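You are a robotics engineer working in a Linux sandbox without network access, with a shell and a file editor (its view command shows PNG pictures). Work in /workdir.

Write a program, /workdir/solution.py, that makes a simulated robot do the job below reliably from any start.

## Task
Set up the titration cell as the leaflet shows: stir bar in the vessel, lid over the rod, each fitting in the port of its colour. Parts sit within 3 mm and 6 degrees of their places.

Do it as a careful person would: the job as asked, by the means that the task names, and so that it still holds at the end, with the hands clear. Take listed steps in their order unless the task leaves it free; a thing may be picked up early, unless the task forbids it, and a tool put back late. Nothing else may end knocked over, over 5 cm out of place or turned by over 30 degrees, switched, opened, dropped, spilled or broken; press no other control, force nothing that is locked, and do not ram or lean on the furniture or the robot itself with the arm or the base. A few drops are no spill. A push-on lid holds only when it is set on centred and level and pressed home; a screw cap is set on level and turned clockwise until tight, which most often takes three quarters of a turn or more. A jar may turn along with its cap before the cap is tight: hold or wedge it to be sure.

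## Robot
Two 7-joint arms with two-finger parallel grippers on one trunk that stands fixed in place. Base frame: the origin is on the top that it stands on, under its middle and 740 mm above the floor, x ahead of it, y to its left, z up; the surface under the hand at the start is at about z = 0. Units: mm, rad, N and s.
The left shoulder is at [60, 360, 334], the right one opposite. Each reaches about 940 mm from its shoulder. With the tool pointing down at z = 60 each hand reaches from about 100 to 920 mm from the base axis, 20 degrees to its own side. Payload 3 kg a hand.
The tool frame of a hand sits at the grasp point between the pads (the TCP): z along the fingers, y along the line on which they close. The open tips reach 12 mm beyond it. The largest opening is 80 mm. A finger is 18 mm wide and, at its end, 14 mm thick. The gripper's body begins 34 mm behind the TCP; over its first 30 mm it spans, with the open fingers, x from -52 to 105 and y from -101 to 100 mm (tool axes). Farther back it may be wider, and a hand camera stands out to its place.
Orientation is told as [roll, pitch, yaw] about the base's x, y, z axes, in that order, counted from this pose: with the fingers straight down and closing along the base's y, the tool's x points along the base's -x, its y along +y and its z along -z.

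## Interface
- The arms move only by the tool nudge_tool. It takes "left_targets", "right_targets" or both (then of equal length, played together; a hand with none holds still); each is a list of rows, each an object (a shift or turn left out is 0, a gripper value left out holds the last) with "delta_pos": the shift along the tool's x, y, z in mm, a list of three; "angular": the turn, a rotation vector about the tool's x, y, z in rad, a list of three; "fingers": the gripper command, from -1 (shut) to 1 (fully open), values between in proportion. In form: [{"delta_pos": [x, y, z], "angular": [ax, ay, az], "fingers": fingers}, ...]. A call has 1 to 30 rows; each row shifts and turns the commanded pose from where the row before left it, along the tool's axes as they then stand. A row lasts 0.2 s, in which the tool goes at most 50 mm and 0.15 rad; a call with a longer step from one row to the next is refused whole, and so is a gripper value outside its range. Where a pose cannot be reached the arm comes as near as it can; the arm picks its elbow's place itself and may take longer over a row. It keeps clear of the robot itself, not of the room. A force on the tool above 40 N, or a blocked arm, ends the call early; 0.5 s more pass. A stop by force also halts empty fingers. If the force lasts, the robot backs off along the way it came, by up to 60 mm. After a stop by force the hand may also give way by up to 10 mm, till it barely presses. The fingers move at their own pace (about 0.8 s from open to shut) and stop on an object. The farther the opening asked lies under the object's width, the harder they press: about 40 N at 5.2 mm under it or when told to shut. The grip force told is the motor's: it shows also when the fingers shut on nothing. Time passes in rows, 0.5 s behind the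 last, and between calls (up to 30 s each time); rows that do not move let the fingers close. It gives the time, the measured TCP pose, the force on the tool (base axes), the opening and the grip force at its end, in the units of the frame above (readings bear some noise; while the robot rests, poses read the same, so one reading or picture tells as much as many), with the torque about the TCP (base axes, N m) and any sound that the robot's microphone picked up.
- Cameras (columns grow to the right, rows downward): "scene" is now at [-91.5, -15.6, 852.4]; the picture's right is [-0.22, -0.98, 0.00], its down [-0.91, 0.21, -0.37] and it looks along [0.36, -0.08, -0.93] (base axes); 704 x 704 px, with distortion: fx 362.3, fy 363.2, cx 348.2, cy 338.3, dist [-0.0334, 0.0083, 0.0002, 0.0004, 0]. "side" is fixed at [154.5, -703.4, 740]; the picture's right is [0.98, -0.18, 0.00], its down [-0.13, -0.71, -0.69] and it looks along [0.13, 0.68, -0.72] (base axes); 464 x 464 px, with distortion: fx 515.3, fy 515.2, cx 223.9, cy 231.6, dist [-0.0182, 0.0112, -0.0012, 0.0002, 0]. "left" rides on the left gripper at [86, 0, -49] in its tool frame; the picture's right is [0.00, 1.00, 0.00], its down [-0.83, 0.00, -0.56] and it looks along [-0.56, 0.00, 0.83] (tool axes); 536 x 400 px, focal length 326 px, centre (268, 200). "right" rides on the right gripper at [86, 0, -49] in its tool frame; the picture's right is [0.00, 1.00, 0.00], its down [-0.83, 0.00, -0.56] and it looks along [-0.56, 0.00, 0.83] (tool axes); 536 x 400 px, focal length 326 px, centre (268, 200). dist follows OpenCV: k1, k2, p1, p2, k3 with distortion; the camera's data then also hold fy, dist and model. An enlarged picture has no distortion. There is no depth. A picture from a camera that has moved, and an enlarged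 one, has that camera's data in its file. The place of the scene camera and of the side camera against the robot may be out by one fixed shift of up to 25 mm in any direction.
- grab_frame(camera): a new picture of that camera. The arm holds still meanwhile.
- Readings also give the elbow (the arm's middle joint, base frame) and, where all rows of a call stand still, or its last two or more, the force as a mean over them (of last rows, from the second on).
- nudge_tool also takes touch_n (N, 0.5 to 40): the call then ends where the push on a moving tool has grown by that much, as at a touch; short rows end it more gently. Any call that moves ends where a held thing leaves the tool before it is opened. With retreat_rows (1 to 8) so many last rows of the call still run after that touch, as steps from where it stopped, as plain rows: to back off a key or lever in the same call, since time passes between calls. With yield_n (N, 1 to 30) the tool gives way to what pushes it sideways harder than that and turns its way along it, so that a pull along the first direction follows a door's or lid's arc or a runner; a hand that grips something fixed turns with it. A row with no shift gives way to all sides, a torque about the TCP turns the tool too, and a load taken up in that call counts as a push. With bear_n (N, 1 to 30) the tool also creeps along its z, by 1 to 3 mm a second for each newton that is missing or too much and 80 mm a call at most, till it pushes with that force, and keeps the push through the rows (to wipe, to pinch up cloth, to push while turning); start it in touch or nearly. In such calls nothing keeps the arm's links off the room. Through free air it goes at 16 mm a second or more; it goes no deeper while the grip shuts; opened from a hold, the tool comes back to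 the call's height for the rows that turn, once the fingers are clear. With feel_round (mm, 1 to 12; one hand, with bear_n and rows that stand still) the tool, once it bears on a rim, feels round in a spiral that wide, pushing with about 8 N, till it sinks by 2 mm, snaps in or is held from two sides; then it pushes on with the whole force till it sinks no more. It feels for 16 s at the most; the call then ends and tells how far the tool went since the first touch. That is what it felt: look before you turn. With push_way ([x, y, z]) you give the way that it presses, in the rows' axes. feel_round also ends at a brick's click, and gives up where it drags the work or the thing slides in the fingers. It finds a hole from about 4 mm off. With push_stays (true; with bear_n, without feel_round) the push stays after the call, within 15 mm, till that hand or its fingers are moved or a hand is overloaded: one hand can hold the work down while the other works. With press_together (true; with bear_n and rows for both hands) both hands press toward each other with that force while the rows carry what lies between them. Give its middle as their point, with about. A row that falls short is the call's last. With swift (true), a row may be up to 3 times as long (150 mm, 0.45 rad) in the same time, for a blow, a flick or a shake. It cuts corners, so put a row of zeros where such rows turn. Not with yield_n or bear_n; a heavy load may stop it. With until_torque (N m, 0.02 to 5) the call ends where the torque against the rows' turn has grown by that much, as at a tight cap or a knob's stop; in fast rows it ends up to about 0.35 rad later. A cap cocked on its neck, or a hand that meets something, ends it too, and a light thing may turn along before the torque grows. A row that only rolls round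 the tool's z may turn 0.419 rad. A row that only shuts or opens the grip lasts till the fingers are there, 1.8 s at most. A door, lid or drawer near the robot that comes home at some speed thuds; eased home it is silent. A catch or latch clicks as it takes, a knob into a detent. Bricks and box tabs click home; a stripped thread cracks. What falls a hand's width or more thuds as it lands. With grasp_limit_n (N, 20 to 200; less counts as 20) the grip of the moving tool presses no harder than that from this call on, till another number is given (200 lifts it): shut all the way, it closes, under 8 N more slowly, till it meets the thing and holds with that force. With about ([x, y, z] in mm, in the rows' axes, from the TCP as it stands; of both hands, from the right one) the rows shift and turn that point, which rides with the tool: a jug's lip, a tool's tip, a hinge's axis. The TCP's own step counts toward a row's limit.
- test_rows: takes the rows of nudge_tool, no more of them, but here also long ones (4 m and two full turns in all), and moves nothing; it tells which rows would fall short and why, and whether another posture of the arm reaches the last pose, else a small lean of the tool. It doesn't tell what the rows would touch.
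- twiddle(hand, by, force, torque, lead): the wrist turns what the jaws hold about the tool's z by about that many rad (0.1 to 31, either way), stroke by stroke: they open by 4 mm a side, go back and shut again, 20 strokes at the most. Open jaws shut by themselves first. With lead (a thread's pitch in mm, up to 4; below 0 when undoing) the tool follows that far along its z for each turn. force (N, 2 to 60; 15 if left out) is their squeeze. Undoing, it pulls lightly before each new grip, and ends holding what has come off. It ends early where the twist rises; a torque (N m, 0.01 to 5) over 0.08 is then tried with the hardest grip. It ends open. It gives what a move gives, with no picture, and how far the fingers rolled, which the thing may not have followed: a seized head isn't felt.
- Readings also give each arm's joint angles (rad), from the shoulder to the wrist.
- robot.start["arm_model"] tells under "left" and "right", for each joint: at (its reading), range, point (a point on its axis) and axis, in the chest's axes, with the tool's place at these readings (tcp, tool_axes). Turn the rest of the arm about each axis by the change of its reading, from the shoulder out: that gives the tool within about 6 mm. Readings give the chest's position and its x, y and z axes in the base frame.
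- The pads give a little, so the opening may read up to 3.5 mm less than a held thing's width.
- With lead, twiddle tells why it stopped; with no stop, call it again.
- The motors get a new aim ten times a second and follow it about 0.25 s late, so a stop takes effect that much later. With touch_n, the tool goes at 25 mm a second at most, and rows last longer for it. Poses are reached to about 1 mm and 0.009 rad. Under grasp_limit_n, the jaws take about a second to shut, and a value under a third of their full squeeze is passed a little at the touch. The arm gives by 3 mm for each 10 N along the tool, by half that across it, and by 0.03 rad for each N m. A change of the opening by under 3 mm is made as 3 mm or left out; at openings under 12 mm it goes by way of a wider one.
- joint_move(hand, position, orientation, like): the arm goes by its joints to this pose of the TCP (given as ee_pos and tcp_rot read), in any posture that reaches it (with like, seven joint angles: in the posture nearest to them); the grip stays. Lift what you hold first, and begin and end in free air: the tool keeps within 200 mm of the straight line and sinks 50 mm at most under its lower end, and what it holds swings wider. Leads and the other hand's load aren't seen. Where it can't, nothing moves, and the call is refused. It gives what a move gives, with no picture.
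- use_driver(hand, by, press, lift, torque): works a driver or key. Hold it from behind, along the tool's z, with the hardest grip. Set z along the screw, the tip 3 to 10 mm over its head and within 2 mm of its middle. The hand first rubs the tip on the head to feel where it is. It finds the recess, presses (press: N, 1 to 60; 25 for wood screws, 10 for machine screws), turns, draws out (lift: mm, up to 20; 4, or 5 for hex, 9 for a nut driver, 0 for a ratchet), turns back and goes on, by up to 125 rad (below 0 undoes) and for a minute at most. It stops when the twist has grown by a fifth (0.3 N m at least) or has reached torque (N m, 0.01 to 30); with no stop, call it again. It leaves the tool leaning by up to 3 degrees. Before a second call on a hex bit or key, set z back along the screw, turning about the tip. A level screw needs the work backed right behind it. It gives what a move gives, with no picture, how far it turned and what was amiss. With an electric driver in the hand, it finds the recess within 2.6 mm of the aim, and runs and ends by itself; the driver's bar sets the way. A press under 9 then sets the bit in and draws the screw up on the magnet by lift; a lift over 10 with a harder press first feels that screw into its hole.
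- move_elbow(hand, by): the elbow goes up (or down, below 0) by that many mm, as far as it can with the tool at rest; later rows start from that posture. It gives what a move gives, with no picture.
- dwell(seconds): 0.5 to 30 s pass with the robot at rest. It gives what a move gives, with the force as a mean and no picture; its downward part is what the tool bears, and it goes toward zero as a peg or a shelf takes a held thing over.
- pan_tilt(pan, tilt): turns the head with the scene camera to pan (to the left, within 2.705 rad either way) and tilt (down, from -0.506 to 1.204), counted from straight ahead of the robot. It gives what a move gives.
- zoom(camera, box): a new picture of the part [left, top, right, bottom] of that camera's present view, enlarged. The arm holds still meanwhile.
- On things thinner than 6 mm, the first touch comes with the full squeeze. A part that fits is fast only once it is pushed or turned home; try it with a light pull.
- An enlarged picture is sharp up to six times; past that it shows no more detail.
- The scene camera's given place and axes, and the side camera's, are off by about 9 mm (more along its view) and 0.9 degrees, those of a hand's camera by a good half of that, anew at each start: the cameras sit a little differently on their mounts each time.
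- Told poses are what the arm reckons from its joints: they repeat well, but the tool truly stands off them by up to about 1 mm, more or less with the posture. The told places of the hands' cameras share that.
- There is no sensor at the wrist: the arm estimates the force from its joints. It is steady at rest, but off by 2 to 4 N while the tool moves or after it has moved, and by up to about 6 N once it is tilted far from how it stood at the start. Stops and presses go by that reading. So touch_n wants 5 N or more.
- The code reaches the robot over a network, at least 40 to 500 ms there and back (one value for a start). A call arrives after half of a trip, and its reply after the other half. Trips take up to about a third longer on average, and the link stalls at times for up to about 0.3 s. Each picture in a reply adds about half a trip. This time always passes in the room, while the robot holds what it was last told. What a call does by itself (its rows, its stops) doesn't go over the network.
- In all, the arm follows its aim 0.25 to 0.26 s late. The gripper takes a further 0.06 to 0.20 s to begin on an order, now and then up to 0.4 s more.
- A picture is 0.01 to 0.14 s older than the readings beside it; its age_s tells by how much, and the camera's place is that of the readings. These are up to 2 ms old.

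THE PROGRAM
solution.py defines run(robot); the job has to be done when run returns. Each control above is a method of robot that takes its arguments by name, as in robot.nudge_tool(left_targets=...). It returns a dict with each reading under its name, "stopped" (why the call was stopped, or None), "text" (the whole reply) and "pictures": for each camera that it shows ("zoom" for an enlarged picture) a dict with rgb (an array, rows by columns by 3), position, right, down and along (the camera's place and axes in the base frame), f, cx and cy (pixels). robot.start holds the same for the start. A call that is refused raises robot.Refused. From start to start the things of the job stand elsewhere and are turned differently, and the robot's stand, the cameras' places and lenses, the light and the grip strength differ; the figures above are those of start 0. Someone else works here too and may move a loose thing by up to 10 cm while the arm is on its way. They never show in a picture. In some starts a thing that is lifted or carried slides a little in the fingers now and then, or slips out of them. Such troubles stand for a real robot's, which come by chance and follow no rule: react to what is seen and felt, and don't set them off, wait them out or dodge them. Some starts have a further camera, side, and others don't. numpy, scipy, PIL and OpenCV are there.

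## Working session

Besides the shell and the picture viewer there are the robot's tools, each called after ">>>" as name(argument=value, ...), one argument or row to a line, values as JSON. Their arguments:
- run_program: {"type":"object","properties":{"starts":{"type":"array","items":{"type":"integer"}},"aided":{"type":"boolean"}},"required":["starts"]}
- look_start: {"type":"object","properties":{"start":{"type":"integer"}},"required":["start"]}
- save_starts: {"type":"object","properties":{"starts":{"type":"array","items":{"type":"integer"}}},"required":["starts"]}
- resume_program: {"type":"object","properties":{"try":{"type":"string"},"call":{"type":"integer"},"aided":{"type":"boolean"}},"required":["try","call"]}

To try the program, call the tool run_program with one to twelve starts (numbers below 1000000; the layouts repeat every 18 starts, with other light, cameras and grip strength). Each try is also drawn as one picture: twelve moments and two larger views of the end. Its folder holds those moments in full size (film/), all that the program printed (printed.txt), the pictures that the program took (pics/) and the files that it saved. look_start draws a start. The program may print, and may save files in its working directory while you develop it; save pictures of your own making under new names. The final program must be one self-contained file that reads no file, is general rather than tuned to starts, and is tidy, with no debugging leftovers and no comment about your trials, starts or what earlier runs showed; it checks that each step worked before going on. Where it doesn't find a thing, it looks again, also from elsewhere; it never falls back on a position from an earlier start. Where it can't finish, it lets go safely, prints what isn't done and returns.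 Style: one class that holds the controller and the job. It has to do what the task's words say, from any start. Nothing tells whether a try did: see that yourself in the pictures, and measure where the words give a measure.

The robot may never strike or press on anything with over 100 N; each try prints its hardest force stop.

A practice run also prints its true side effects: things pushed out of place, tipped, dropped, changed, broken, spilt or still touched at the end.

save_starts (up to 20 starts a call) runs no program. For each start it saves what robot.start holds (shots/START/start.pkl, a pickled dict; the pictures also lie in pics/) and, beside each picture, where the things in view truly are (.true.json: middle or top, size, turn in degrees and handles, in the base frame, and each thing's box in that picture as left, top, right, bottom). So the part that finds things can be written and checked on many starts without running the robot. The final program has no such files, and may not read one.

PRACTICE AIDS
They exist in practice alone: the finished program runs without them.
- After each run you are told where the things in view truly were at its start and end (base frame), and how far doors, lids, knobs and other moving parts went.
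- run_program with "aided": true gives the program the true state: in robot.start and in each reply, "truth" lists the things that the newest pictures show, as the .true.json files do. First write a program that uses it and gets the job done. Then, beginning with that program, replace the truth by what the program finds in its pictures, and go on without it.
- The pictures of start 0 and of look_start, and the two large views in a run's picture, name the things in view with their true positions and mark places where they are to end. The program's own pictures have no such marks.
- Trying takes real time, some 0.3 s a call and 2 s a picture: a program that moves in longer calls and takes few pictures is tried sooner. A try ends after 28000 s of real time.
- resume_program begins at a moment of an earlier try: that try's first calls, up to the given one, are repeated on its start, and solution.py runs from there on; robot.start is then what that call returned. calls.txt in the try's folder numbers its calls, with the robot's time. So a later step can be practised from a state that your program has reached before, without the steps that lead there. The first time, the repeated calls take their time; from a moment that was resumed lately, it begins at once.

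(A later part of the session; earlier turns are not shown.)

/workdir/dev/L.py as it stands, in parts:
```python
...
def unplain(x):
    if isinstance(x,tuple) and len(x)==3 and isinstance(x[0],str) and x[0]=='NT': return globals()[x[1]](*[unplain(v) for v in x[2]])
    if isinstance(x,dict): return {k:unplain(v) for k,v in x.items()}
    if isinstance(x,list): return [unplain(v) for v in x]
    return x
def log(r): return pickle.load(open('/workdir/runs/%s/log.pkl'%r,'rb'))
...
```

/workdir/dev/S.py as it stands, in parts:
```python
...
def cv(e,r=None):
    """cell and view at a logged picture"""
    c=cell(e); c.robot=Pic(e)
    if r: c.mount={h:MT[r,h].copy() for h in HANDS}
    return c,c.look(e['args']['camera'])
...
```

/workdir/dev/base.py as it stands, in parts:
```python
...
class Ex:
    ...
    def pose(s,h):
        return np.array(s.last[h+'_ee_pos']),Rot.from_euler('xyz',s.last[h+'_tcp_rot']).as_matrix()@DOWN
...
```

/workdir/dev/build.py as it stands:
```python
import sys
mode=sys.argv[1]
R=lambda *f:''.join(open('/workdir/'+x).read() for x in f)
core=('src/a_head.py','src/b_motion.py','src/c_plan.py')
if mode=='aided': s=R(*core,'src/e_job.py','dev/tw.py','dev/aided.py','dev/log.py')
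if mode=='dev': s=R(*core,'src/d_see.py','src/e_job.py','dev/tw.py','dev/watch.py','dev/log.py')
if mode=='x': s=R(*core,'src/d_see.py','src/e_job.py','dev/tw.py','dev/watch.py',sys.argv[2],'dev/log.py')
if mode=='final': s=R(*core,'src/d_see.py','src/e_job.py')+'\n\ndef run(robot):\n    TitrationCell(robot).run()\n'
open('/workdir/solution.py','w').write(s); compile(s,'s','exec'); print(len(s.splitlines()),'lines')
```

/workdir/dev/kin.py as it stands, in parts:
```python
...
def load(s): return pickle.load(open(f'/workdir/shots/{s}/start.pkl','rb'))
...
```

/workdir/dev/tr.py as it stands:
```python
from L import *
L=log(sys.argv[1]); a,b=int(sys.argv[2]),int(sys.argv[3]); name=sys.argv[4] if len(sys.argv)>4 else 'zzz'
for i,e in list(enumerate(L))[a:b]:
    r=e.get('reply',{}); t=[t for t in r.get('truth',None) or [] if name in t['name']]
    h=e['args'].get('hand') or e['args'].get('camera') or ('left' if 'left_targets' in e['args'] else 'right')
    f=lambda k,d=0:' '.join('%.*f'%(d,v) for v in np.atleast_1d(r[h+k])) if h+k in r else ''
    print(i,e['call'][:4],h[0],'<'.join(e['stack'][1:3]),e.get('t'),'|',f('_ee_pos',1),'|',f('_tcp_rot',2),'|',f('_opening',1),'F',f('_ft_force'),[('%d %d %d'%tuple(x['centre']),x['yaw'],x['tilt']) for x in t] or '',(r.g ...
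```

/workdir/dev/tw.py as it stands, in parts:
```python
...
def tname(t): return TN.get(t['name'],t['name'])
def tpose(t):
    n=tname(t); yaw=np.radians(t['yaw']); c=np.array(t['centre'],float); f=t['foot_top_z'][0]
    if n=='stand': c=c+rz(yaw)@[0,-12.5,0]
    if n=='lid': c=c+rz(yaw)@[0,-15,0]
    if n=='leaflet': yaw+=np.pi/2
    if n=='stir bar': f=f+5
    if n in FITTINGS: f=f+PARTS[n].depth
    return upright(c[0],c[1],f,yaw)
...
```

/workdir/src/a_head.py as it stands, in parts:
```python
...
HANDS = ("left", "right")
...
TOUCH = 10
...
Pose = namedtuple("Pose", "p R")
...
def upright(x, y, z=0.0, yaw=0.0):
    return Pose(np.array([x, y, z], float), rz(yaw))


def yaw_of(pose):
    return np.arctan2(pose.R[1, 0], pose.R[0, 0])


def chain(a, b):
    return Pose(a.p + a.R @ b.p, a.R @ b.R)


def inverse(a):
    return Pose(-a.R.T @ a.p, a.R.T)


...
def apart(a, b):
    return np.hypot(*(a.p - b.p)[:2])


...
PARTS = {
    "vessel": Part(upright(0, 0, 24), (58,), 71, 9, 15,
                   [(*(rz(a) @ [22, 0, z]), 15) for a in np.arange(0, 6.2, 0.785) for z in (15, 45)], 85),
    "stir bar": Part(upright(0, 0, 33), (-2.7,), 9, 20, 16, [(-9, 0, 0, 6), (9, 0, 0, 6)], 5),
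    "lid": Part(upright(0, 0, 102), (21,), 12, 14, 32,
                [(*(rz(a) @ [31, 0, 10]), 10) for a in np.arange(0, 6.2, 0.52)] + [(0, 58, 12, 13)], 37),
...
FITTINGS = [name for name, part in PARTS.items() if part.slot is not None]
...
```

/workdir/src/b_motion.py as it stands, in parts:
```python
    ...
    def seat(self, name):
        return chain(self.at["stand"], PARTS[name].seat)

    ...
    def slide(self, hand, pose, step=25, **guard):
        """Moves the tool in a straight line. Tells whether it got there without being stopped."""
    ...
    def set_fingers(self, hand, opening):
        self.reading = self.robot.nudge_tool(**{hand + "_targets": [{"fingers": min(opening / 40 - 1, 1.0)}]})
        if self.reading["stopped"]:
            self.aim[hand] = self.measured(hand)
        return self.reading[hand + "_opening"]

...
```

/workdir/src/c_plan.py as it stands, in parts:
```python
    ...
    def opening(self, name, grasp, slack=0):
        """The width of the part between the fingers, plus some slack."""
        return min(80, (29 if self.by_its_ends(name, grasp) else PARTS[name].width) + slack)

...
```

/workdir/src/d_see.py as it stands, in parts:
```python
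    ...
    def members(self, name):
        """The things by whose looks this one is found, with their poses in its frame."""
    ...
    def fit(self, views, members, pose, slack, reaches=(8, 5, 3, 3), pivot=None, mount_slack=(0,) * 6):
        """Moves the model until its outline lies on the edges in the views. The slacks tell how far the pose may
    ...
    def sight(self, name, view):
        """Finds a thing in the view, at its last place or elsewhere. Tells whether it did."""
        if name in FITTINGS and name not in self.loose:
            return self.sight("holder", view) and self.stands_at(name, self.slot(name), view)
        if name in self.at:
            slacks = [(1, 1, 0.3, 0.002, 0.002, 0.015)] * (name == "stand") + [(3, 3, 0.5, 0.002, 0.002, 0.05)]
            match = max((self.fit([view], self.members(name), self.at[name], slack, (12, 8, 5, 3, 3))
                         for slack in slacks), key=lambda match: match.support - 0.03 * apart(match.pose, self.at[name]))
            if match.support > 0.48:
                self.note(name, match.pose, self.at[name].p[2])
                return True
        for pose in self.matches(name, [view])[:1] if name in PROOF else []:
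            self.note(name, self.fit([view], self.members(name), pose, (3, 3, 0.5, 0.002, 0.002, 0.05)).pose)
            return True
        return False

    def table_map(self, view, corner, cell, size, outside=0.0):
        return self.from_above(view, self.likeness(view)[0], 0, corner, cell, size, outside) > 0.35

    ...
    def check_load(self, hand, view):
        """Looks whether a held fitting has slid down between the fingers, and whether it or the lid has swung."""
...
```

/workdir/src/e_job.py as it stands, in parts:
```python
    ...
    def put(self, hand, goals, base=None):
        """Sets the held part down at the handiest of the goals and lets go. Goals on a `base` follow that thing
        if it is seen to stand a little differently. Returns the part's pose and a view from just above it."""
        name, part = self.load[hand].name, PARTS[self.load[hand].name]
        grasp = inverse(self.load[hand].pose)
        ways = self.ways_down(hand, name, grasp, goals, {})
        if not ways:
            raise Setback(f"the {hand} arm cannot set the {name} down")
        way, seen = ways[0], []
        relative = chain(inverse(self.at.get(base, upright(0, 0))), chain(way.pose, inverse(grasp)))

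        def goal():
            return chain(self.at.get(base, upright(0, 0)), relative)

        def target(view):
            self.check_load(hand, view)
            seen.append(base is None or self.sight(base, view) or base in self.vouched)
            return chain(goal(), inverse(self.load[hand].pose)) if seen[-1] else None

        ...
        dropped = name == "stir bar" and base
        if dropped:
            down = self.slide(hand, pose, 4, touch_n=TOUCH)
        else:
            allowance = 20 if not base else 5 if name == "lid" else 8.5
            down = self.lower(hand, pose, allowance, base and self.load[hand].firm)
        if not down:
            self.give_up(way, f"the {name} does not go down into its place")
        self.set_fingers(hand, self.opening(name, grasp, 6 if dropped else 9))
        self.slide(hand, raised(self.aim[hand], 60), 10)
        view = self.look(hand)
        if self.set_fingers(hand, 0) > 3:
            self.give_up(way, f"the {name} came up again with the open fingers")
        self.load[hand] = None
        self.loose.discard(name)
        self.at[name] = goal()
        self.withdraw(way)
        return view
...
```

```bash
cd /workdir/dev; cat > z2.py <<'E'
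from L import *
# final errors against the stand, and the steps in which lid/vessel/stand moved after the lid was on
for d in sorted(glob.glob('/workdir/runs/'+sys.argv[1])):
    r=os.path.basename(d)
    if not os.path.exists(d+'/log.pkl'): continue
    L=log(r); K={}; o=[]; last=None; cur=None
    for i,e in enumerate(L):
        if 'state' in e:
            st=unplain(e['state']); done=st['done']; cur=[l.name for l in st['load'].values() if l] or cur
        for t in e.get('reply',{}).get('truth',None) or []: K[tname(t)]=t
        if 'lid' in K and K['lid']['foot_top_z'][0] in (102,103,101):
            p=tpose(K['lid']); 
            if last is None: last=p; first=p
            if apart(p,last)>1.45: o.append('%d %s %s %.1f'%(i,cur[0][:5],e['stack'][0][:3]+'<'+e['stack'][1],apart(p,last))); last=p
    if last is None: print(r,'no lid'); continue
    S=tpose(K['stand']); E={n:chain(inverse(chain(S,PARTS[n].seat)),tpose(K[n])) for n in PARTS}
    print(r[:3],r[9:],'lid first %.1f end %.1f yaw %.0f | vessel %.1f bar %.1f | fittings max %.1f'%(apart(first,S),np.hypot(*E['lid'].p[:2]),np.degrees(yaw_of(E['lid'])),np.hypot(*E['vessel'].p[:2]),np.hypot(*E['stir bar'].p[:2]),max(np.hypot(*E[n].p[:2]) for n in FITTINGS if abs(E[n].p[2])<5 or n=='sleeve')),o)
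E
OMP_NUM_THREADS=1 python3 z2.py '02*' 2>&1 | cut -c1-200
```

```text
020 54 lid first 0.7 end 0.8 yaw 1 | vessel 0.2 bar 0.8 | fittings max 0.8 []
020 55 lid first 1.2 end 2.0 yaw -2 | vessel 1.3 bar 1.9 | fittings max 3.1 ['264 stopp set<put 1.6']
020 56 lid first 0.7 end 0.7 yaw 0 | vessel 1.3 bar 0.3 | fittings max 1.2 []
020 57 lid first 1.0 end 1.2 yaw -0 | vessel 1.2 bar 2.5 | fittings max 2.0 []
020 58 lid first 1.2 end 1.1 yaw -0 | vessel 0.7 bar 13.8 | fittings max 1.3 ['423 stopp sli<put 1.6', '491 dryin sli<put 1.9']
020 59 lid first 0.4 end 1.2 yaw 1 | vessel 0.5 bar 1.3 | fittings max 1.0 []
020 60 lid first 0.5 end 0.5 yaw 0 | vessel 0.4 bar 1.2 | fittings max 2.0 []
020 61 lid first 0.6 end 2.3 yaw 2 | vessel 1.6 bar 2.6 | fittings max 179.9 ['324 sleev sli<put 2.3']
020_start62 no lid
020 63 lid first 0.8 end 0.8 yaw -0 | vessel 0.9 bar 0.9 | fittings max 1.0 []
020 64 lid first 0.3 end 1.4 yaw -1 | vessel 0.9 bar 2.2 | fittings max 201.8 []
020 65 lid first 1.6 end 2.6 yaw 2 | vessel 1.4 bar 1.4 | fittings max 3.4 []
021 58 lid first 1.3 end 1.9 yaw -1 | vessel 0.5 bar 1.5 | fittings max 2.2 []
021 61 lid first 0.9 end 1.1 yaw 1 | vessel 1.4 bar 0.6 | fittings max 1.5 []
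021 62 lid first 0.6 end 2.0 yaw 1 | vessel 0.8 bar 0.8 | fittings max 2.1 ['174 sleev sli<lower 2.3']
021 64 lid first 0.3 end 0.3 yaw 0 | vessel 1.1 bar 1.4 | fittings max 1.2 []
021 66 lid first 0.3 end 1.4 yaw 1 | vessel 0.5 bar 1.3 | fittings max 1.3 []
021 67 lid first 1.1 end 0.6 yaw 1 | vessel 1.1 bar 1.8 | fittings max 1.8 []
021 68 lid first 0.8 end 0.3 yaw -1 | vessel 0.6 bar 0.4 | fittings max 0.7 []
021 69 lid first 1.1 end 0.7 yaw 1 | vessel 0.4 bar 0.7 | fittings max 1.1 []
021 70 lid first 0.6 end 0.6 yaw -0 | vessel 0.6 bar 0.8 | fittings max 1.2 []
021 71 lid first 0.3 end 0.3 yaw -0 | vessel 0.1 bar 1.1 | fittings max 1.4 []
022 72 lid first 2.7 end 0.4 yaw -1 | vessel 0.1 bar 0.9 | fittings max 1.5 ['118 lid low<put 4.1', '144 sleev sli<lower 2.2', '145 sleev low<put 3.0', '244 dryin sli<lower 2.0']
022 74 lid first 1.0 end 1.2 yaw 1 | vessel 0.3 bar 1.2 | fittings max 1.7 ['204 dosin sli<lower 1.6']
022 77 lid first 1.5 end 2.1 yaw 1 | vessel 0.8 bar 2.2 | fittings max 2.4 ['166 stopp sli<lower 2.4', '212 dosin sli<lower 1.9']
022 79 lid first 2.3 end 1.7 yaw -0 | vessel 2.0 bar 0.6 | fittings max 2.5 ['180 stopp set<put 1.6']
022 82 lid first 0.8 end 1.7 yaw -1 | vessel 0.9 bar 0.9 | fittings max 2.7 ['260 sleev sli<lower 2.2']
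022 84 lid first 1.0 end 1.9 yaw 2 | vessel 0.5 bar 1.5 | fittings max 3.1 ['189 stopp sli<lower 1.9', '262 dryin sli<lower 3.0', '285 elect sli<lower 1.9']
023 101 lid first 1.6 end 0.9 yaw -1 | vessel 1.4 bar 1.4 | fittings max 1.8 ['220 dosin sli<lower 1.6']
023 103 lid first 0.5 end 1.6 yaw 2 | vessel 1.1 bar 2.1 | fittings max 3.3 ['166 stopp sli<lower 1.6']
023 104 lid first 0.3 end 0.8 yaw -1 | vessel 1.1 bar 0.6 | fittings max 2.1 []
023 105 lid first 491.0 end 1.8 yaw -1 | vessel 1.4 bar 1.4 | fittings max 2.0 ['142 lid sli<lower 491.6', '185 stopp sli<lower 2.5']
023 106 lid first 1.4 end 1.1 yaw -1 | vessel 0.8 bar 0.7 | fittings max 1.2 ['196 sleev low<lower 2.3']
023 107 lid first 0.3 end 0.3 yaw -0 | vessel 0.1 bar 0.9 | fittings max 0.7 []
023 91 lid first 0.7 end 0.3 yaw -0 | vessel 0.6 bar 0.8 | fittings max 0.9 []
023 93 lid first 1.0 end 0.3 yaw 1 | vessel 1.2 bar 0.4 | fittings max 1.1 []
023 94 lid first 1.5 end 1.3 yaw 1 | vessel 1.4 bar 0.5 | fittings max 1.6 ['169 stopp sli<lower 1.7']
023 96 lid first 1.2 end 0.3 yaw -1 | vessel 0.4 bar 0.4 | fittings max 1.4 []
023 98 lid first 0.6 end 1.7 yaw -1 | vessel 0.5 bar 0.7 | fittings max 2.1 []
023 99 lid first 0.8 end 1.4 yaw 1 | vessel 0.9 bar 1.2 | fittings max 1.8 []
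024 101 lid first 0.8 end 3.5 yaw 2 | vessel 1.4 bar 1.9 | fittings max 4.1 ['186 tempe sli<lower 1.9']
024 108 lid first 0.9 end 0.8 yaw -0 | vessel 0.8 bar 1.2 | fittings max 1.8 []
024 109 lid first 0.7 end 1.3 yaw -2 | vessel 0.9 bar 1.6 | fittings max 2.1 ['164 sleev sli<lower 2.2', '165 sleev low<lower 3.5', '213 tempe sli<lower 2.2']
024 110 lid first 0.5 end 1.2 yaw 1 | vessel 0.3 bar 0.3 | fittings max 1.8 ['236 stopp sli<lower 1.7']
024 113 lid first 0.3 end 0.8 yaw -0 | vessel 0.3 bar 0.3 | fittings max 1.2 []
024 115 lid first 0.6 end 1.5 yaw -0 | vessel 0.6 bar 1.6 | fittings max 2.1 ['233 dosin sli<lower 2.4']
024 118 lid first 0.3 end 1.0 yaw -1 | vessel 0.9 bar 1.9 | fittings max 1.5 []
024 120 lid first 0.3 end 0.5 yaw -1 | vessel 1.5 bar 0.5 | fittings max 1.6 ['361 stopp sli<lower 1.7', '385 tempe sli<lower 1.7']
024 121 lid first 1.4 end 1.4 yaw 1 | vessel 1.1 bar 1.8 | fittings max 2.7 []
024 94 lid first 1.9 end 1.2 yaw -0 | vessel 0.5 bar 0.5 | fittings max 1.6 ['175 sleev sli<lower 1.7']
024 96 lid first 328.0 end 0.5 yaw 0 | vessel 0.4 bar 1.0 | fittings max 1.1 ['139 lid low<lower 328.5']
024 99 lid first 0.4 end 1.4 yaw 1 | vessel 0.9 bar 1.2 | fittings max 2.6 ['261 dryin sli<lower 1.7']
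```

```bash
cd /workdir/dev; cat S.py | head -40; cat > z3.py <<'E'
from S import *
# drift of the lid against the stand, seen vs true, in the hover pictures
rows=[]
for d in sorted(glob.glob('/workdir/runs/'+sys.argv[1])):
    r=os.path.basename(d); L=log(r); K={}; o=[]
    for i,e in enumerate(L):
        for t in e.get('reply',{}).get('truth',None) or []: K[tname(t)]=t
        if 'pic' in e and e['stack'][1:3]==['close_in','put'] and L[i+2]['stack'][1]=='lower':
            c,v=cv(e); ld=c.load[v.hand]
            if 'lid' not in c.done or ld.name not in FITTINGS: continue
            c.sight('stand',v); n=ld.name
            m=c.fit([v],{'stand':upright(0,0)},c.at['stand'],(2,2,.3,.002,.002,.03),(8,5,3,3))
            dr=(c.seat(n).p-chain(m.pose,PARTS[n].seat).p)[:2]
            lid=tpose(K['lid']); tr=(chain(lid,PARTS[n].seat).p-chain(tpose(K['stand']),PARTS[n].seat).p)[:2]
            rows.append((m.support,*dr,*tr)); o.append('%.2f %.1f/%.1f e%.1f'%(m.support,np.hypot(*dr),np.hypot(*tr),np.hypot(*(dr-tr))))
    print(r[9:],*o,sep=' | ',flush=True)
R=np.array(rows); print('rms err',np.sqrt(((R[:,1:3]-R[:,3:])**2).sum(1).mean()),'rms true',np.sqrt((R[:,3:]**2).sum(1).mean()),'rms seen',np.sqrt((R[:,1:3]**2).sum(1).mean()))
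E
export OMP_NUM_THREADS=1; (python3 z3.py '023*' > a.txt 2>&1 & python3 z3.py '024*' > b.txt 2>&1; wait); cat a.txt b.txt
```

```text
from L import *
RUNS=['017_start%d'%r for r in (21,22,23,26,27,28,31,32,34,35)]
MT=pickle.load(open('/workdir/dev/mounts.pkl','rb'))
def truth(e): return {tname(t):t for t in e['reply']['truth']}
class Pic:
    def __init__(s,e): s.e=e
    def grab_frame(s,camera): return {'pictures':{camera:dict(s.e['pic'],rgb=rgb(s.e))}}
def cv(e,r=None):
    """cell and view at a logged picture"""
    c=cell(e); c.robot=Pic(e)
    if r: c.mount={h:MT[r,h].copy() for h in HANDS}
    return c,c.look(e['args']['camera'])
def err(p,t,sym=1):
    q=tpose(t); a=(yaw_of(p)-yaw_of(q)+np.pi/sym)%(2*np.pi/sym)-np.pi/sym
    return np.r_[p.p-q.p,np.degrees(a)]
SYM={'vessel':1000,'stir bar':2,'leaflet':2}
def draw(c,v,members,pose,size=480,full=False,txt=''):
    sub=[(MODELS[n],chain(pose,p)) for n,p in members.items()]
    at,n,d,ci,co=c.outline(v,sub,c.surroundings(v,members))
    s=c.edges(v,at,n,TONES[co]-TONES[ci],3) if len(at) else []
    lo,hi=(at.min(0)-15,at.max(0)+15) if len(at) and not full else (np.zeros(2),np.array([536,400])); k=size/max(hi-lo)
    o=cv2.warpAffine(np.uint8(v.rgb[...,::-1]-10),np.array([[k,0,-k*lo[0]],[0,k,-k*lo[1]]]),(size,size),flags=cv2.INTER_CUBIC)
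    for p,a in zip(at,s): cv2.circle(o,tuple(np.int32(np.round((p-lo)*k))),1,(0,255,0) if abs(a)<1.2 else (0,0,255),-1)
    cv2.putText(o,txt,(3,14),0,.45,(0,255,255),1); return o
101 | 0.92 0.7/1.6 e1.0 | 0.85 1.1/2.2 e1.1 | 0.99 0.7/2.1 e1.3 | 1.00 0.9/0.8 e0.7 | 0.91 1.1/1.3 e0.4 | 0.99 0.3/0.7 e0.4
103 | 0.95 0.4/0.5 e0.6 | 0.67 0.5/0.7 e0.2 | 0.90 0.9/1.1 e0.6 | 0.98 1.5/1.8 e1.0 | 0.97 1.3/2.4 e1.3 | 0.96 0.6/0.8 e0.7
104 | 1.00 0.7/0.5 e0.9 | 1.00 0.4/1.3 e1.0 | 1.00 0.9/1.0 e0.1 | 1.00 0.8/0.6 e1.1 | 0.92 1.1/1.1 e0.8 | 0.89 0.7/0.5 e0.4
105 | 0.95 0.3/0.5 e0.4 | 0.97 1.0/0.5 e0.9 | 0.93 1.5/1.5 e0.5 | 0.99 1.0/1.9 e1.0 | 0.95 1.7/2.2 e0.5 | 0.97 0.7/1.4 e0.7
106 | 0.97 0.6/1.4 e0.8 | 0.92 2.2/1.3 e0.9 | 0.82 1.0/0.8 e0.3 | 0.99 1.5/1.3 e0.8 | 0.94 2.2/1.5 e0.7 | 1.00 0.9/0.7 e0.3
107 | 0.92 1.0/0.3 e0.8 | 1.00 0.9/0.3 e0.6 | 0.97 0.9/0.7 e0.3 | 1.00 0.7/0.3 e0.6 | 0.96 0.7/0.3 e0.6 | 0.97 0.7/0.3 e0.6
91 | 0.97 0.9/0.7 e0.1 | 0.97 0.4/1.3 e0.9 | 0.99 0.5/0.3 e0.6 | 1.00 0.8/0.3 e1.1 | 0.91 0.6/0.3 e0.8 | 0.95 0.6/0.3 e0.7
93 | 0.76 1.8/1.0 e2.0 | 0.98 0.9/1.0 e0.1 | 0.83 0.4/1.0 e0.7 | 0.93 0.3/1.0 e0.9 | 0.97 0.5/1.0 e0.7 | 0.92 0.5/0.4 e0.5
94 | 0.91 1.4/1.2 e0.3 | 0.92 1.1/2.0 e0.9 | 0.98 0.8/1.2 e0.6 | 1.00 1.2/1.2 e0.7 | 0.92 1.6/1.7 e0.5 | 0.95 0.6/1.1 e0.5
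96 | 0.91 1.2/1.1 e0.5 | 0.97 0.4/0.5 e0.1 | 0.73 0.7/0.5 e0.4 | 0.96 0.3/0.6 e0.7 | 0.93 0.7/1.1 e1.7 | 0.88 0.5/0.5 e0.6
98 | 0.89 0.5/0.6 e0.6 | 0.99 0.7/0.6 e0.7 | 1.00 1.1/0.6 e0.7 | 0.99 1.4/0.6 e0.8 | 0.98 2.3/1.9 e0.5 | 0.98 0.5/0.5 e0.6
99 | 0.93 0.9/0.8 e0.1 | 1.00 1.3/0.8 e0.6 | 0.96 1.2/0.3 e1.2 | 0.99 1.1/1.0 e0.9 | 0.92 1.9/1.5 e0.8 | 0.98 1.6/1.3 e0.7
rms err 0.7756099578030238 rms true 1.1132555087943206 rms seen 1.043649195605875
101 | 0.95 0.5/0.8 e0.3 | 0.86 0.9/1.6 e0.8 | 0.92 1.4/2.1 e0.7 | 0.98 2.2/2.1 e0.9 | 0.92 3.1/4.1 e1.1 | 0.90 1.6/2.6 e1.2
108 | 0.89 0.8/0.9 e0.4 | 0.97 1.0/1.4 e0.4 | 0.97 0.3/0.8 e0.4 | 1.00 0.7/0.8 e0.1 | 0.96 0.8/0.8 e0.3 | 0.97 0.7/0.8 e0.2
109 | 0.94 0.3/0.7 e0.7 | 0.62 1.9/2.4 e0.4 | 0.96 0.6/0.7 e0.1 | 1.00 0.4/0.3 e0.5 | 0.91 2.0/1.7 e0.8 | 0.97 0.9/0.7 e1.0
110 | 0.98 0.5/0.5 e0.7 | 0.96 0.9/0.7 e0.3 | 0.93 1.1/1.3 e0.6 | 0.96 1.0/1.2 e0.6 | 0.91 1.7/1.5 e0.5 | 0.92 1.1/0.8 e0.4
113 | 0.93 0.7/0.3 e0.6 | 0.99 1.3/0.3 e1.0 | 0.96 0.8/0.3 e0.5 | 0.90 1.4/0.3 e1.2 | 1.00 0.3/0.6 e0.6 | 1.00 0.3/0.8 e0.6
115 | 0.91 0.5/0.6 e0.6 | 0.98 1.0/0.6 e0.4 | 0.78 0.5/0.6 e0.5 | 0.83 0.7/0.9 e0.4 | 0.88 1.4/2.2 e0.9 | 0.84 0.7/1.5 e1.0
118 | 0.80 0.8/0.3 e0.7 | 0.93 0.7/0.8 e0.2 | 0.98 1.3/0.8 e0.6 | 0.94 0.6/0.9 e0.5 | 0.97 1.2/0.8 e0.4 | 1.00 0.6/0.7 e0.6
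120 | 0.99 0.2/0.3 e0.2 | 0.95 1.5/1.3 e0.7 | 0.93 0.8/1.6 e0.8 | 0.99 0.9/0.3 e0.6 | 0.90 1.3/0.9 e0.4 | 0.92 0.4/0.3 e0.1
121 | 0.92 0.6/1.0 e0.4 | 0.81 1.7/1.8 e0.1 | 0.87 1.1/1.3 e0.2 | 0.49 3.1/1.5 e3.3 | 0.94 2.1/2.4 e0.4 | 0.91 1.1/1.0 e0.2
94 | 0.87 1.5/1.4 e0.8 | 0.99 0.6/0.3 e0.3 | 0.98 0.7/1.2 e0.5 | 1.00 1.3/1.6 e0.4 | 0.92 1.1/1.7 e0.7 | 0.98 0.9/1.2 e0.4
96 | 0.93 1.0/0.5 e1.5 | 0.99 0.5/0.5 e0.9 | 0.74 1.0/0.5 e1.0 | 0.91 0.9/0.5 e1.1 | 0.90 0.7/0.5 e0.7 | 0.95 0.9/0.5 e1.3
99 | 0.92 0.3/0.4 e0.6 | 0.96 0.8/0.6 e1.3 | 1.00 1.7/1.3 e0.6 | 0.98 0.9/1.0 e0.8 | 0.92 2.5/1.5 e1.1 | 0.98 0.7/1.1 e1.2
rms err 0.798889501795254 rms true 1.2371904946571832 rms seen 1.1879522636909792
```

```bash
cd /workdir; python3 - <<'E'
def sub(f,a,b):
    s=open(f).read(); assert s.count(a)==1,(f,a,s.count(a)); open(f,'w').write(s.replace(a,b))
f='src/e_job.py'
sub(f,'''        way, seen = ways[0], []
''','''        way, views, seen = ways[0], [], []
''')
sub(f,'''            self.check_load(hand, view)
            seen.append(''','''            self.check_load(hand, view)
            views.append(view)
            seen.append(''')
sub(f,'''        self.set_fingers(hand, self.opening(name, grasp, 6 if dropped else 9))
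''','''        if base == "stand" and name in FITTINGS:
            centred = pose.p[:2] - self.drift(name, views[-1])
            self.slide(hand, Pose(np.r_[centred, self.aim[hand].p[2]], pose.R), 1, touch_n=TOUCH)
        self.set_fingers(hand, self.opening(name, grasp, 6 if dropped else 9))
''')
sub(f,'''if it is seen to stand a little differently. Returns the part's pose and a view from just above it."""''','''if it is seen to stand a little differently. A fitting in its port draws the lid back to the middle of its
        play. Returns a view from just above the part."""''')
f='src/d_see.py'
sub(f,'''    def table_map(''','''    def drift(self, name, view):
        """How far the lid has taken a fitting's port from where it belongs above the stand's foot."""
        support, foot = self.fit([view], {"stand": upright(0, 0)}, self.at["stand"], (2, 2, 0.3, 0.002, 0.002, 0.03))
        return (self.seat(name).p - chain(foot, PARTS[name].seat).p)[:2] * (support > 0.7)

    def table_map(''')
sub(f,'''            match = max((self.fit([view], self.members(name), self.at[name], slack, (12, 8, 5, 3, 3))
                         for slack in slacks), key=lambda match: match.support - 0.03 * apart(match.pose, self.at[name]))
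''','''            fits = [self.fit([view], self.members(name), self.at[name], slack, (12, 8, 5, 3, 3)) for slack in slacks]
            match = max(fits, key=lambda match: match.support - 0.03 * apart(match.pose, self.at[name]))
''')
E
python3 dev/build.py dev; awk 'length>120{print FILENAME": "FNR": "$0}' src/*.py; cat runs/0*/printed.txt | grep -E "slipped|slid " | sed 's/\[.*//' | sort | uniq -c; cd dev; cat > z4.py <<'E'
from L import *
for d in sorted(glob.glob('/workdir/runs/'+sys.argv[1])):
    if not os.path.exists(d+'/log.pkl') or 'slipped' not in open(d+'/printed.txt').read(): continue
    r=os.path.basename(d); L=log(r); last={}; o=[]
    for i,e in enumerate(L):
        R=e.get('reply',{})
        for h in HANDS:
            if h+'_opening' not in R: continue
            if h in last and last[h][1]>7 and R[h+'_opening']<3 and e['stack'][0]!='set_fingers':
                o.append('%d %s w%.0f z%.0f>%.0f dt%.1f/%d %s'%(i,'<'.join(e['stack'][1:3]),last[h][1],last[h][0],R[h+'_ee_pos'][2],R['t']-last[h][2],len(e['args'].get(h+'_targets',[])),R.get('sound','')))
            last[h]=(R[h+'_ee_pos'][2],R[h+'_opening'],R['t'])
    print(r,*o,sep=' | ')
E
python3 z4.py '0[12]*' 2>&1 | cut -c1-250
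```

```text
1536 lines
      3 electrode: the electrode slipped out of the fingers
      7 lid: the lid slipped out of the fingers
      1 slid dosing tip True 
      2 slid electrode 
      5 slid lid 
      2 slid lid False 
      1 slid temperature probe 
      1 slid vessel 
      4 stir bar: the stir bar slipped out of the fingers
      2 temperature probe: the temperature probe slipped out of the fingers
020_start54 | 191 withdraw<take w12 z33>140 dt2.2/12 
020_start59 | 91 withdraw<take w9 z14>153 dt2.4/14 
020_start62 | 255 withdraw<take w12 z33>83 dt1.4/13 
021_start66 | 136 withdraw<take w12 z33>137 dt2.1/12 
021_start70 | 270 withdraw<take w15 z133>192 dt1.4/8 
021_start71 | 132 withdraw<take w9 z15>215 dt3.7/14 
023_start101 | 118 withdraw<take w12 z33>91 dt1.4/12 
023_start105 | 87 withdraw<take w9 z15>134 dt2.1/14 
023_start107 | 241 withdraw<take w14 z128>191 dt1.4/8  | 312 withdraw<take w15 z123>181 dt1.5/8 
023_start91 | 124 reach<come_above w12 z214>249 dt2.9/0 
023_start93 | 77 withdraw<take w29 z15>106 dt1.8/14  | 114 withdraw<take w12 z35>90 dt1.4/5  | 126 <genexpr><travel w12 z94>97 dt4.6/3 
023_start98 | 200 withdraw<take w14 z128>187 dt1.3/8 
024_start115 | 268 withdraw<take w15 z123>219 dt2.1/8 
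```

```bash
cd /workdir/dev; python3 tr.py 023_start91 118 136 "cell lid" | cut -c1-220;  python3 tr.py 023_start93 111 132 "cell lid" | cut -c1-220; python3 tr.py 021_start71 129 136 "stir bar" | cut -c1-220; python3 - <<'E'
from L import *
L=log('023_start91'); print(L[124]['reply']['text'][-700:])
E
```

```text
118 grab l close_in<take 212.0 |  |  |  F  [('281 499 19', 119.0, 0)]   
119 nudg l close_in<take 213.0 | 293.8 508.0 95.0 | 0.00 0.25 1.56 | 25.5 F -1 -1 -0 [('281 499 19', 119.0, 0)]   
120 nudg l take<install 216.1 | 294.4 507.0 34.8 | 0.00 0.25 1.56 | 25.5 F -2 -1 -0 [('281 499 19', 119.0, 0)]   
121 nudg l take<install 217.3 | 294.3 507.0 34.6 | 0.00 0.25 1.55 | 12.2 F -2 -1 0 [('281 499 19', 119.0, 0)]   
122 nudg l withdraw<take 220.2 | 293.7 507.1 214.4 | 0.00 0.25 1.55 | 12.2 F -1 1 -4 [('281 498 198', 119.0, 0)]   
123 grab l take<install 220.2 |  |  |  F  [('281 498 198', 119.0, 0)]   
124 join l reach<come_above 223.1 | 306.9 531.3 248.8 | -0.13 0.17 0.06 | 0.0 F -1 -1 -2 [('346 501 19', 13.0, 0)] stopped (left hand): the held thing left the tool; the commanded pose   
125 nudg l take<install 225.3 | 306.9 531.2 248.8 | -0.13 0.17 0.07 | 25.9 F -1 -1 -2 [('346 501 19', 13.0, 0)]   
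126 join l reach<come_above 226.9 | 295.6 505.5 215.1 | -0.00 0.25 -0.28 | 25.9 F -1 -0 -1 [('346 501 19', 13.0, 0)]   
127 grab l close_in<take 226.9 |  |  |  F  [('346 501 19', 13.0, 0)]   
128 nudg l take<install 229.6 | 295.6 505.4 215.3 | -0.00 0.25 -0.28 | 25.9 F -1 0 -1 [('346 501 19', 13.0, 0)]   
129 join l reach<come_above 231.3 | 351.2 487.6 215.0 | -0.00 0.25 0.48 | 25.9 F -3 1 -2 [('346 501 19', 13.0, 0)]   
130 grab l close_in<take 231.3 |  |  |  F  [('346 501 19', 13.0, 0)]   
131 nudg l close_in<take 233.1 | 350.6 487.0 94.4 | -0.00 0.25 0.48 | 25.9 F -2 0 -1 [('346 501 19', 13.0, 0)]   
132 grab l close_in<take 233.1 |  |  |  F  [('346 501 19', 13.0, 0)]   
133 nudg l close_in<take 234.0 | 350.5 487.0 94.6 | -0.00 0.25 0.48 | 25.9 F -2 0 -1 [('346 501 19', 13.0, 0)]   
134 nudg l take<install 237.1 | 350.3 486.6 34.6 | -0.00 0.25 0.48 | 25.9 F -0 -1 -0 [('346 501 19', 13.0, 0)]   
135 nudg l take<install 238.3 | 350.2 486.6 34.6 | -0.00 0.25 0.48 | 12.2 F -0 -1 -0 [('346 501 19', 12.0, 0)]   
111 nudg l close_in<take 203.6 | 192.8 419.7 95.1 | 0.00 -0.25 3.05 | 25.9 F 0 0 -1 [('190 405 19', 175.0, 0)]   
112 nudg l take<install 206.7 | 192.3 419.6 34.9 | 0.00 -0.25 3.05 | 25.9 F 1 -0 -0 [('190 405 19', 175.0, 0)]   
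113 nudg l take<install 207.7 | 192.2 419.5 34.8 | 0.00 -0.25 3.05 | 12.2 F 1 -1 -0 [('190 405 19', 175.0, 0)]   
114 nudg l withdraw<take 209.1 | 191.6 419.1 90.3 | -0.00 -0.25 3.05 | 0.0 F 1 1 1 [('189 402 19', 176.0, 0)] stopped in row 5 (left hand): the held thing left the tool; the comman  
115 nudg l take<install 210.4 | 191.5 419.1 90.2 | -0.00 -0.25 3.05 | 25.9 F 1 0 1 [('189 402 19', 176.0, 0)]   
116 join l reach<come_above 211.3 | 192.4 419.5 94.9 | -0.00 -0.25 3.05 | 25.9 F 1 0 0 [('189 402 19', 176.0, 0)]   
117 grab l close_in<take 211.3 |  |  |  F  [('189 402 19', 176.0, 0)]   
118 nudg l close_in<take 212.2 | 192.1 417.2 94.7 | -0.00 -0.25 3.07 | 25.9 F 1 1 0 [('189 402 19', 176.0, 0)]   
119 grab l close_in<take 212.2 |  |  |  F  [('189 402 19', 176.0, 0)]   
120 nudg l close_in<take 213.1 | 192.1 417.2 94.7 | -0.00 -0.25 3.07 | 25.9 F 1 1 0 [('189 402 19', 176.0, 0)]   
121 nudg l take<install 216.2 | 191.2 417.5 35.1 | -0.00 -0.25 3.07 | 25.9 F 1 -0 1 [('189 402 19', 176.0, 0)]   
122 nudg l take<install 217.4 | 191.2 417.5 35.1 | -0.00 -0.25 3.07 | 12.2 F 1 -1 3 [('189 403 19', 176.0, 0)]   
123 nudg l withdraw<take 218.9 | 190.5 416.6 94.3 | -0.00 -0.25 3.07 | 12.2 F 0 -1 -1 [('188 402 78', 176.0, 0)]   
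124 grab l take<install 218.9 |  |  |  F  [('188 402 78', 176.0, 0)]   
125 join l reach<come_above None |  |  |  F    it found no way there; nothing moved 
126 nudg l <genexpr><travel 223.5 | 259.3 441.5 96.7 | -0.08 -0.08 2.88 | 0.0 F 1 -0 1 [('249 447 19', 173.0, 0)] stopped in row 3 (left hand): the held thing left the tool; the comman  
127 nudg l take<install 233.7 | 259.3 441.5 96.6 | -0.08 -0.08 2.88 | 25.9 F 1 -0 1 [('249 447 19', 173.0, 0)]   
128 join l reach<come_above 238.5 | 611.0 475.5 346.3 | -0.84 0.18 1.56 | 25.9 F 1 1 -0 [('249 447 19', 173.0, 0)]   
129 join l reach<come_above 241.5 | 565.8 468.2 330.3 | 0.31 -0.79 -0.24 | 25.9 F 1 -0 0 [('249 447 19', 173.0, 0)]   
130 join l reach<come_above 244.9 | 533.1 255.0 220.4 | 0.17 0.77 -2.87 | 25.9 F 2 -0 0 [('249 447 19', 173.0, 0)]   
131 join l reach<come_above 246.6 | 191.1 418.7 94.7 | 0.00 -0.25 -2.43 | 25.9 F 2 -0 1 [('249 447 19', 173.0, 0)]   
129 nudg l close_in<take 231.3 | 190.9 -108.0 74.4 | -0.00 0.00 -2.10 | 29.1 F 1 -0 0 [('191 -108 5', -121.0, 0)]   
130 nudg l take<install 234.3 | 191.0 -107.9 14.9 | -0.00 0.00 -2.10 | 29.1 F -0 -1 1 [('191 -108 5', -121.0, 0)]   
131 nudg l take<install 235.5 | 191.0 -107.9 14.7 | -0.00 0.00 -2.10 | 9.0 F -0 -1 1 [('191 -108 5', -121.0, 2)]   
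132 nudg l withdraw<take 239.2 | 191.1 -107.4 214.8 | -0.00 0.00 -2.10 | 0.0 F 0 0 0 [('191 -107 20', -120.0, 1)] stopped in row 14 (left hand): the held thing left the tool; the comma  
133 nudg l take<install 240.8 | 191.1 -107.4 214.6 | -0.00 0.00 -2.10 | 29.1 F -0 0 0 [('191 -107 5', -120.0, 0)]   
134 join l reach<come_above 241.7 | 191.1 -107.4 214.6 | -0.00 0.00 -2.10 | 29.1 F 0 0 0 [('191 -107 5', -120.0, 0)]   
135 grab l close_in<take 241.7 |  |  |  F  [('191 -107 5', -120.0, 0)]   
t_torque: [0.07, -0.07, -0.18]
left_opening: 0.0
left_grasp_force: 29.9
left_joint angles: [-0.164, -0.599, -0.466, 2.787, -0.241, 1.129, -0.328]
left_elbow: [-62.2, 376.9, 636.9]
right_ee_pos: [338.2, -360.1, 742.9]
right_tcp_rot: [-0.002, 0.21, -0.002]
right_ft_force: [-0.4, 0.2, 0.6]
right_torque: [0.23, -0.18, 0.13]
right_opening: 80.1
right_grasp_force: 0.1
right_joint angles: [0.0, -0.3, 0.0, 1.199, -0.002, 2.45, 0.002]
right_elbow: [45.7, -360.0, 659.8]
chest position: [-0.2, 0.1, 334.0]
chest axes: [[1.0, 0.0, 0.0], [0.0, 1.0, 0.0], [0.0, 0.0, 1.0]]
head pan, tilt: [0.578, 1.096]
heard: thud
stopped (left hand): the held thing left the tool; the commanded pose is now the measured one
```

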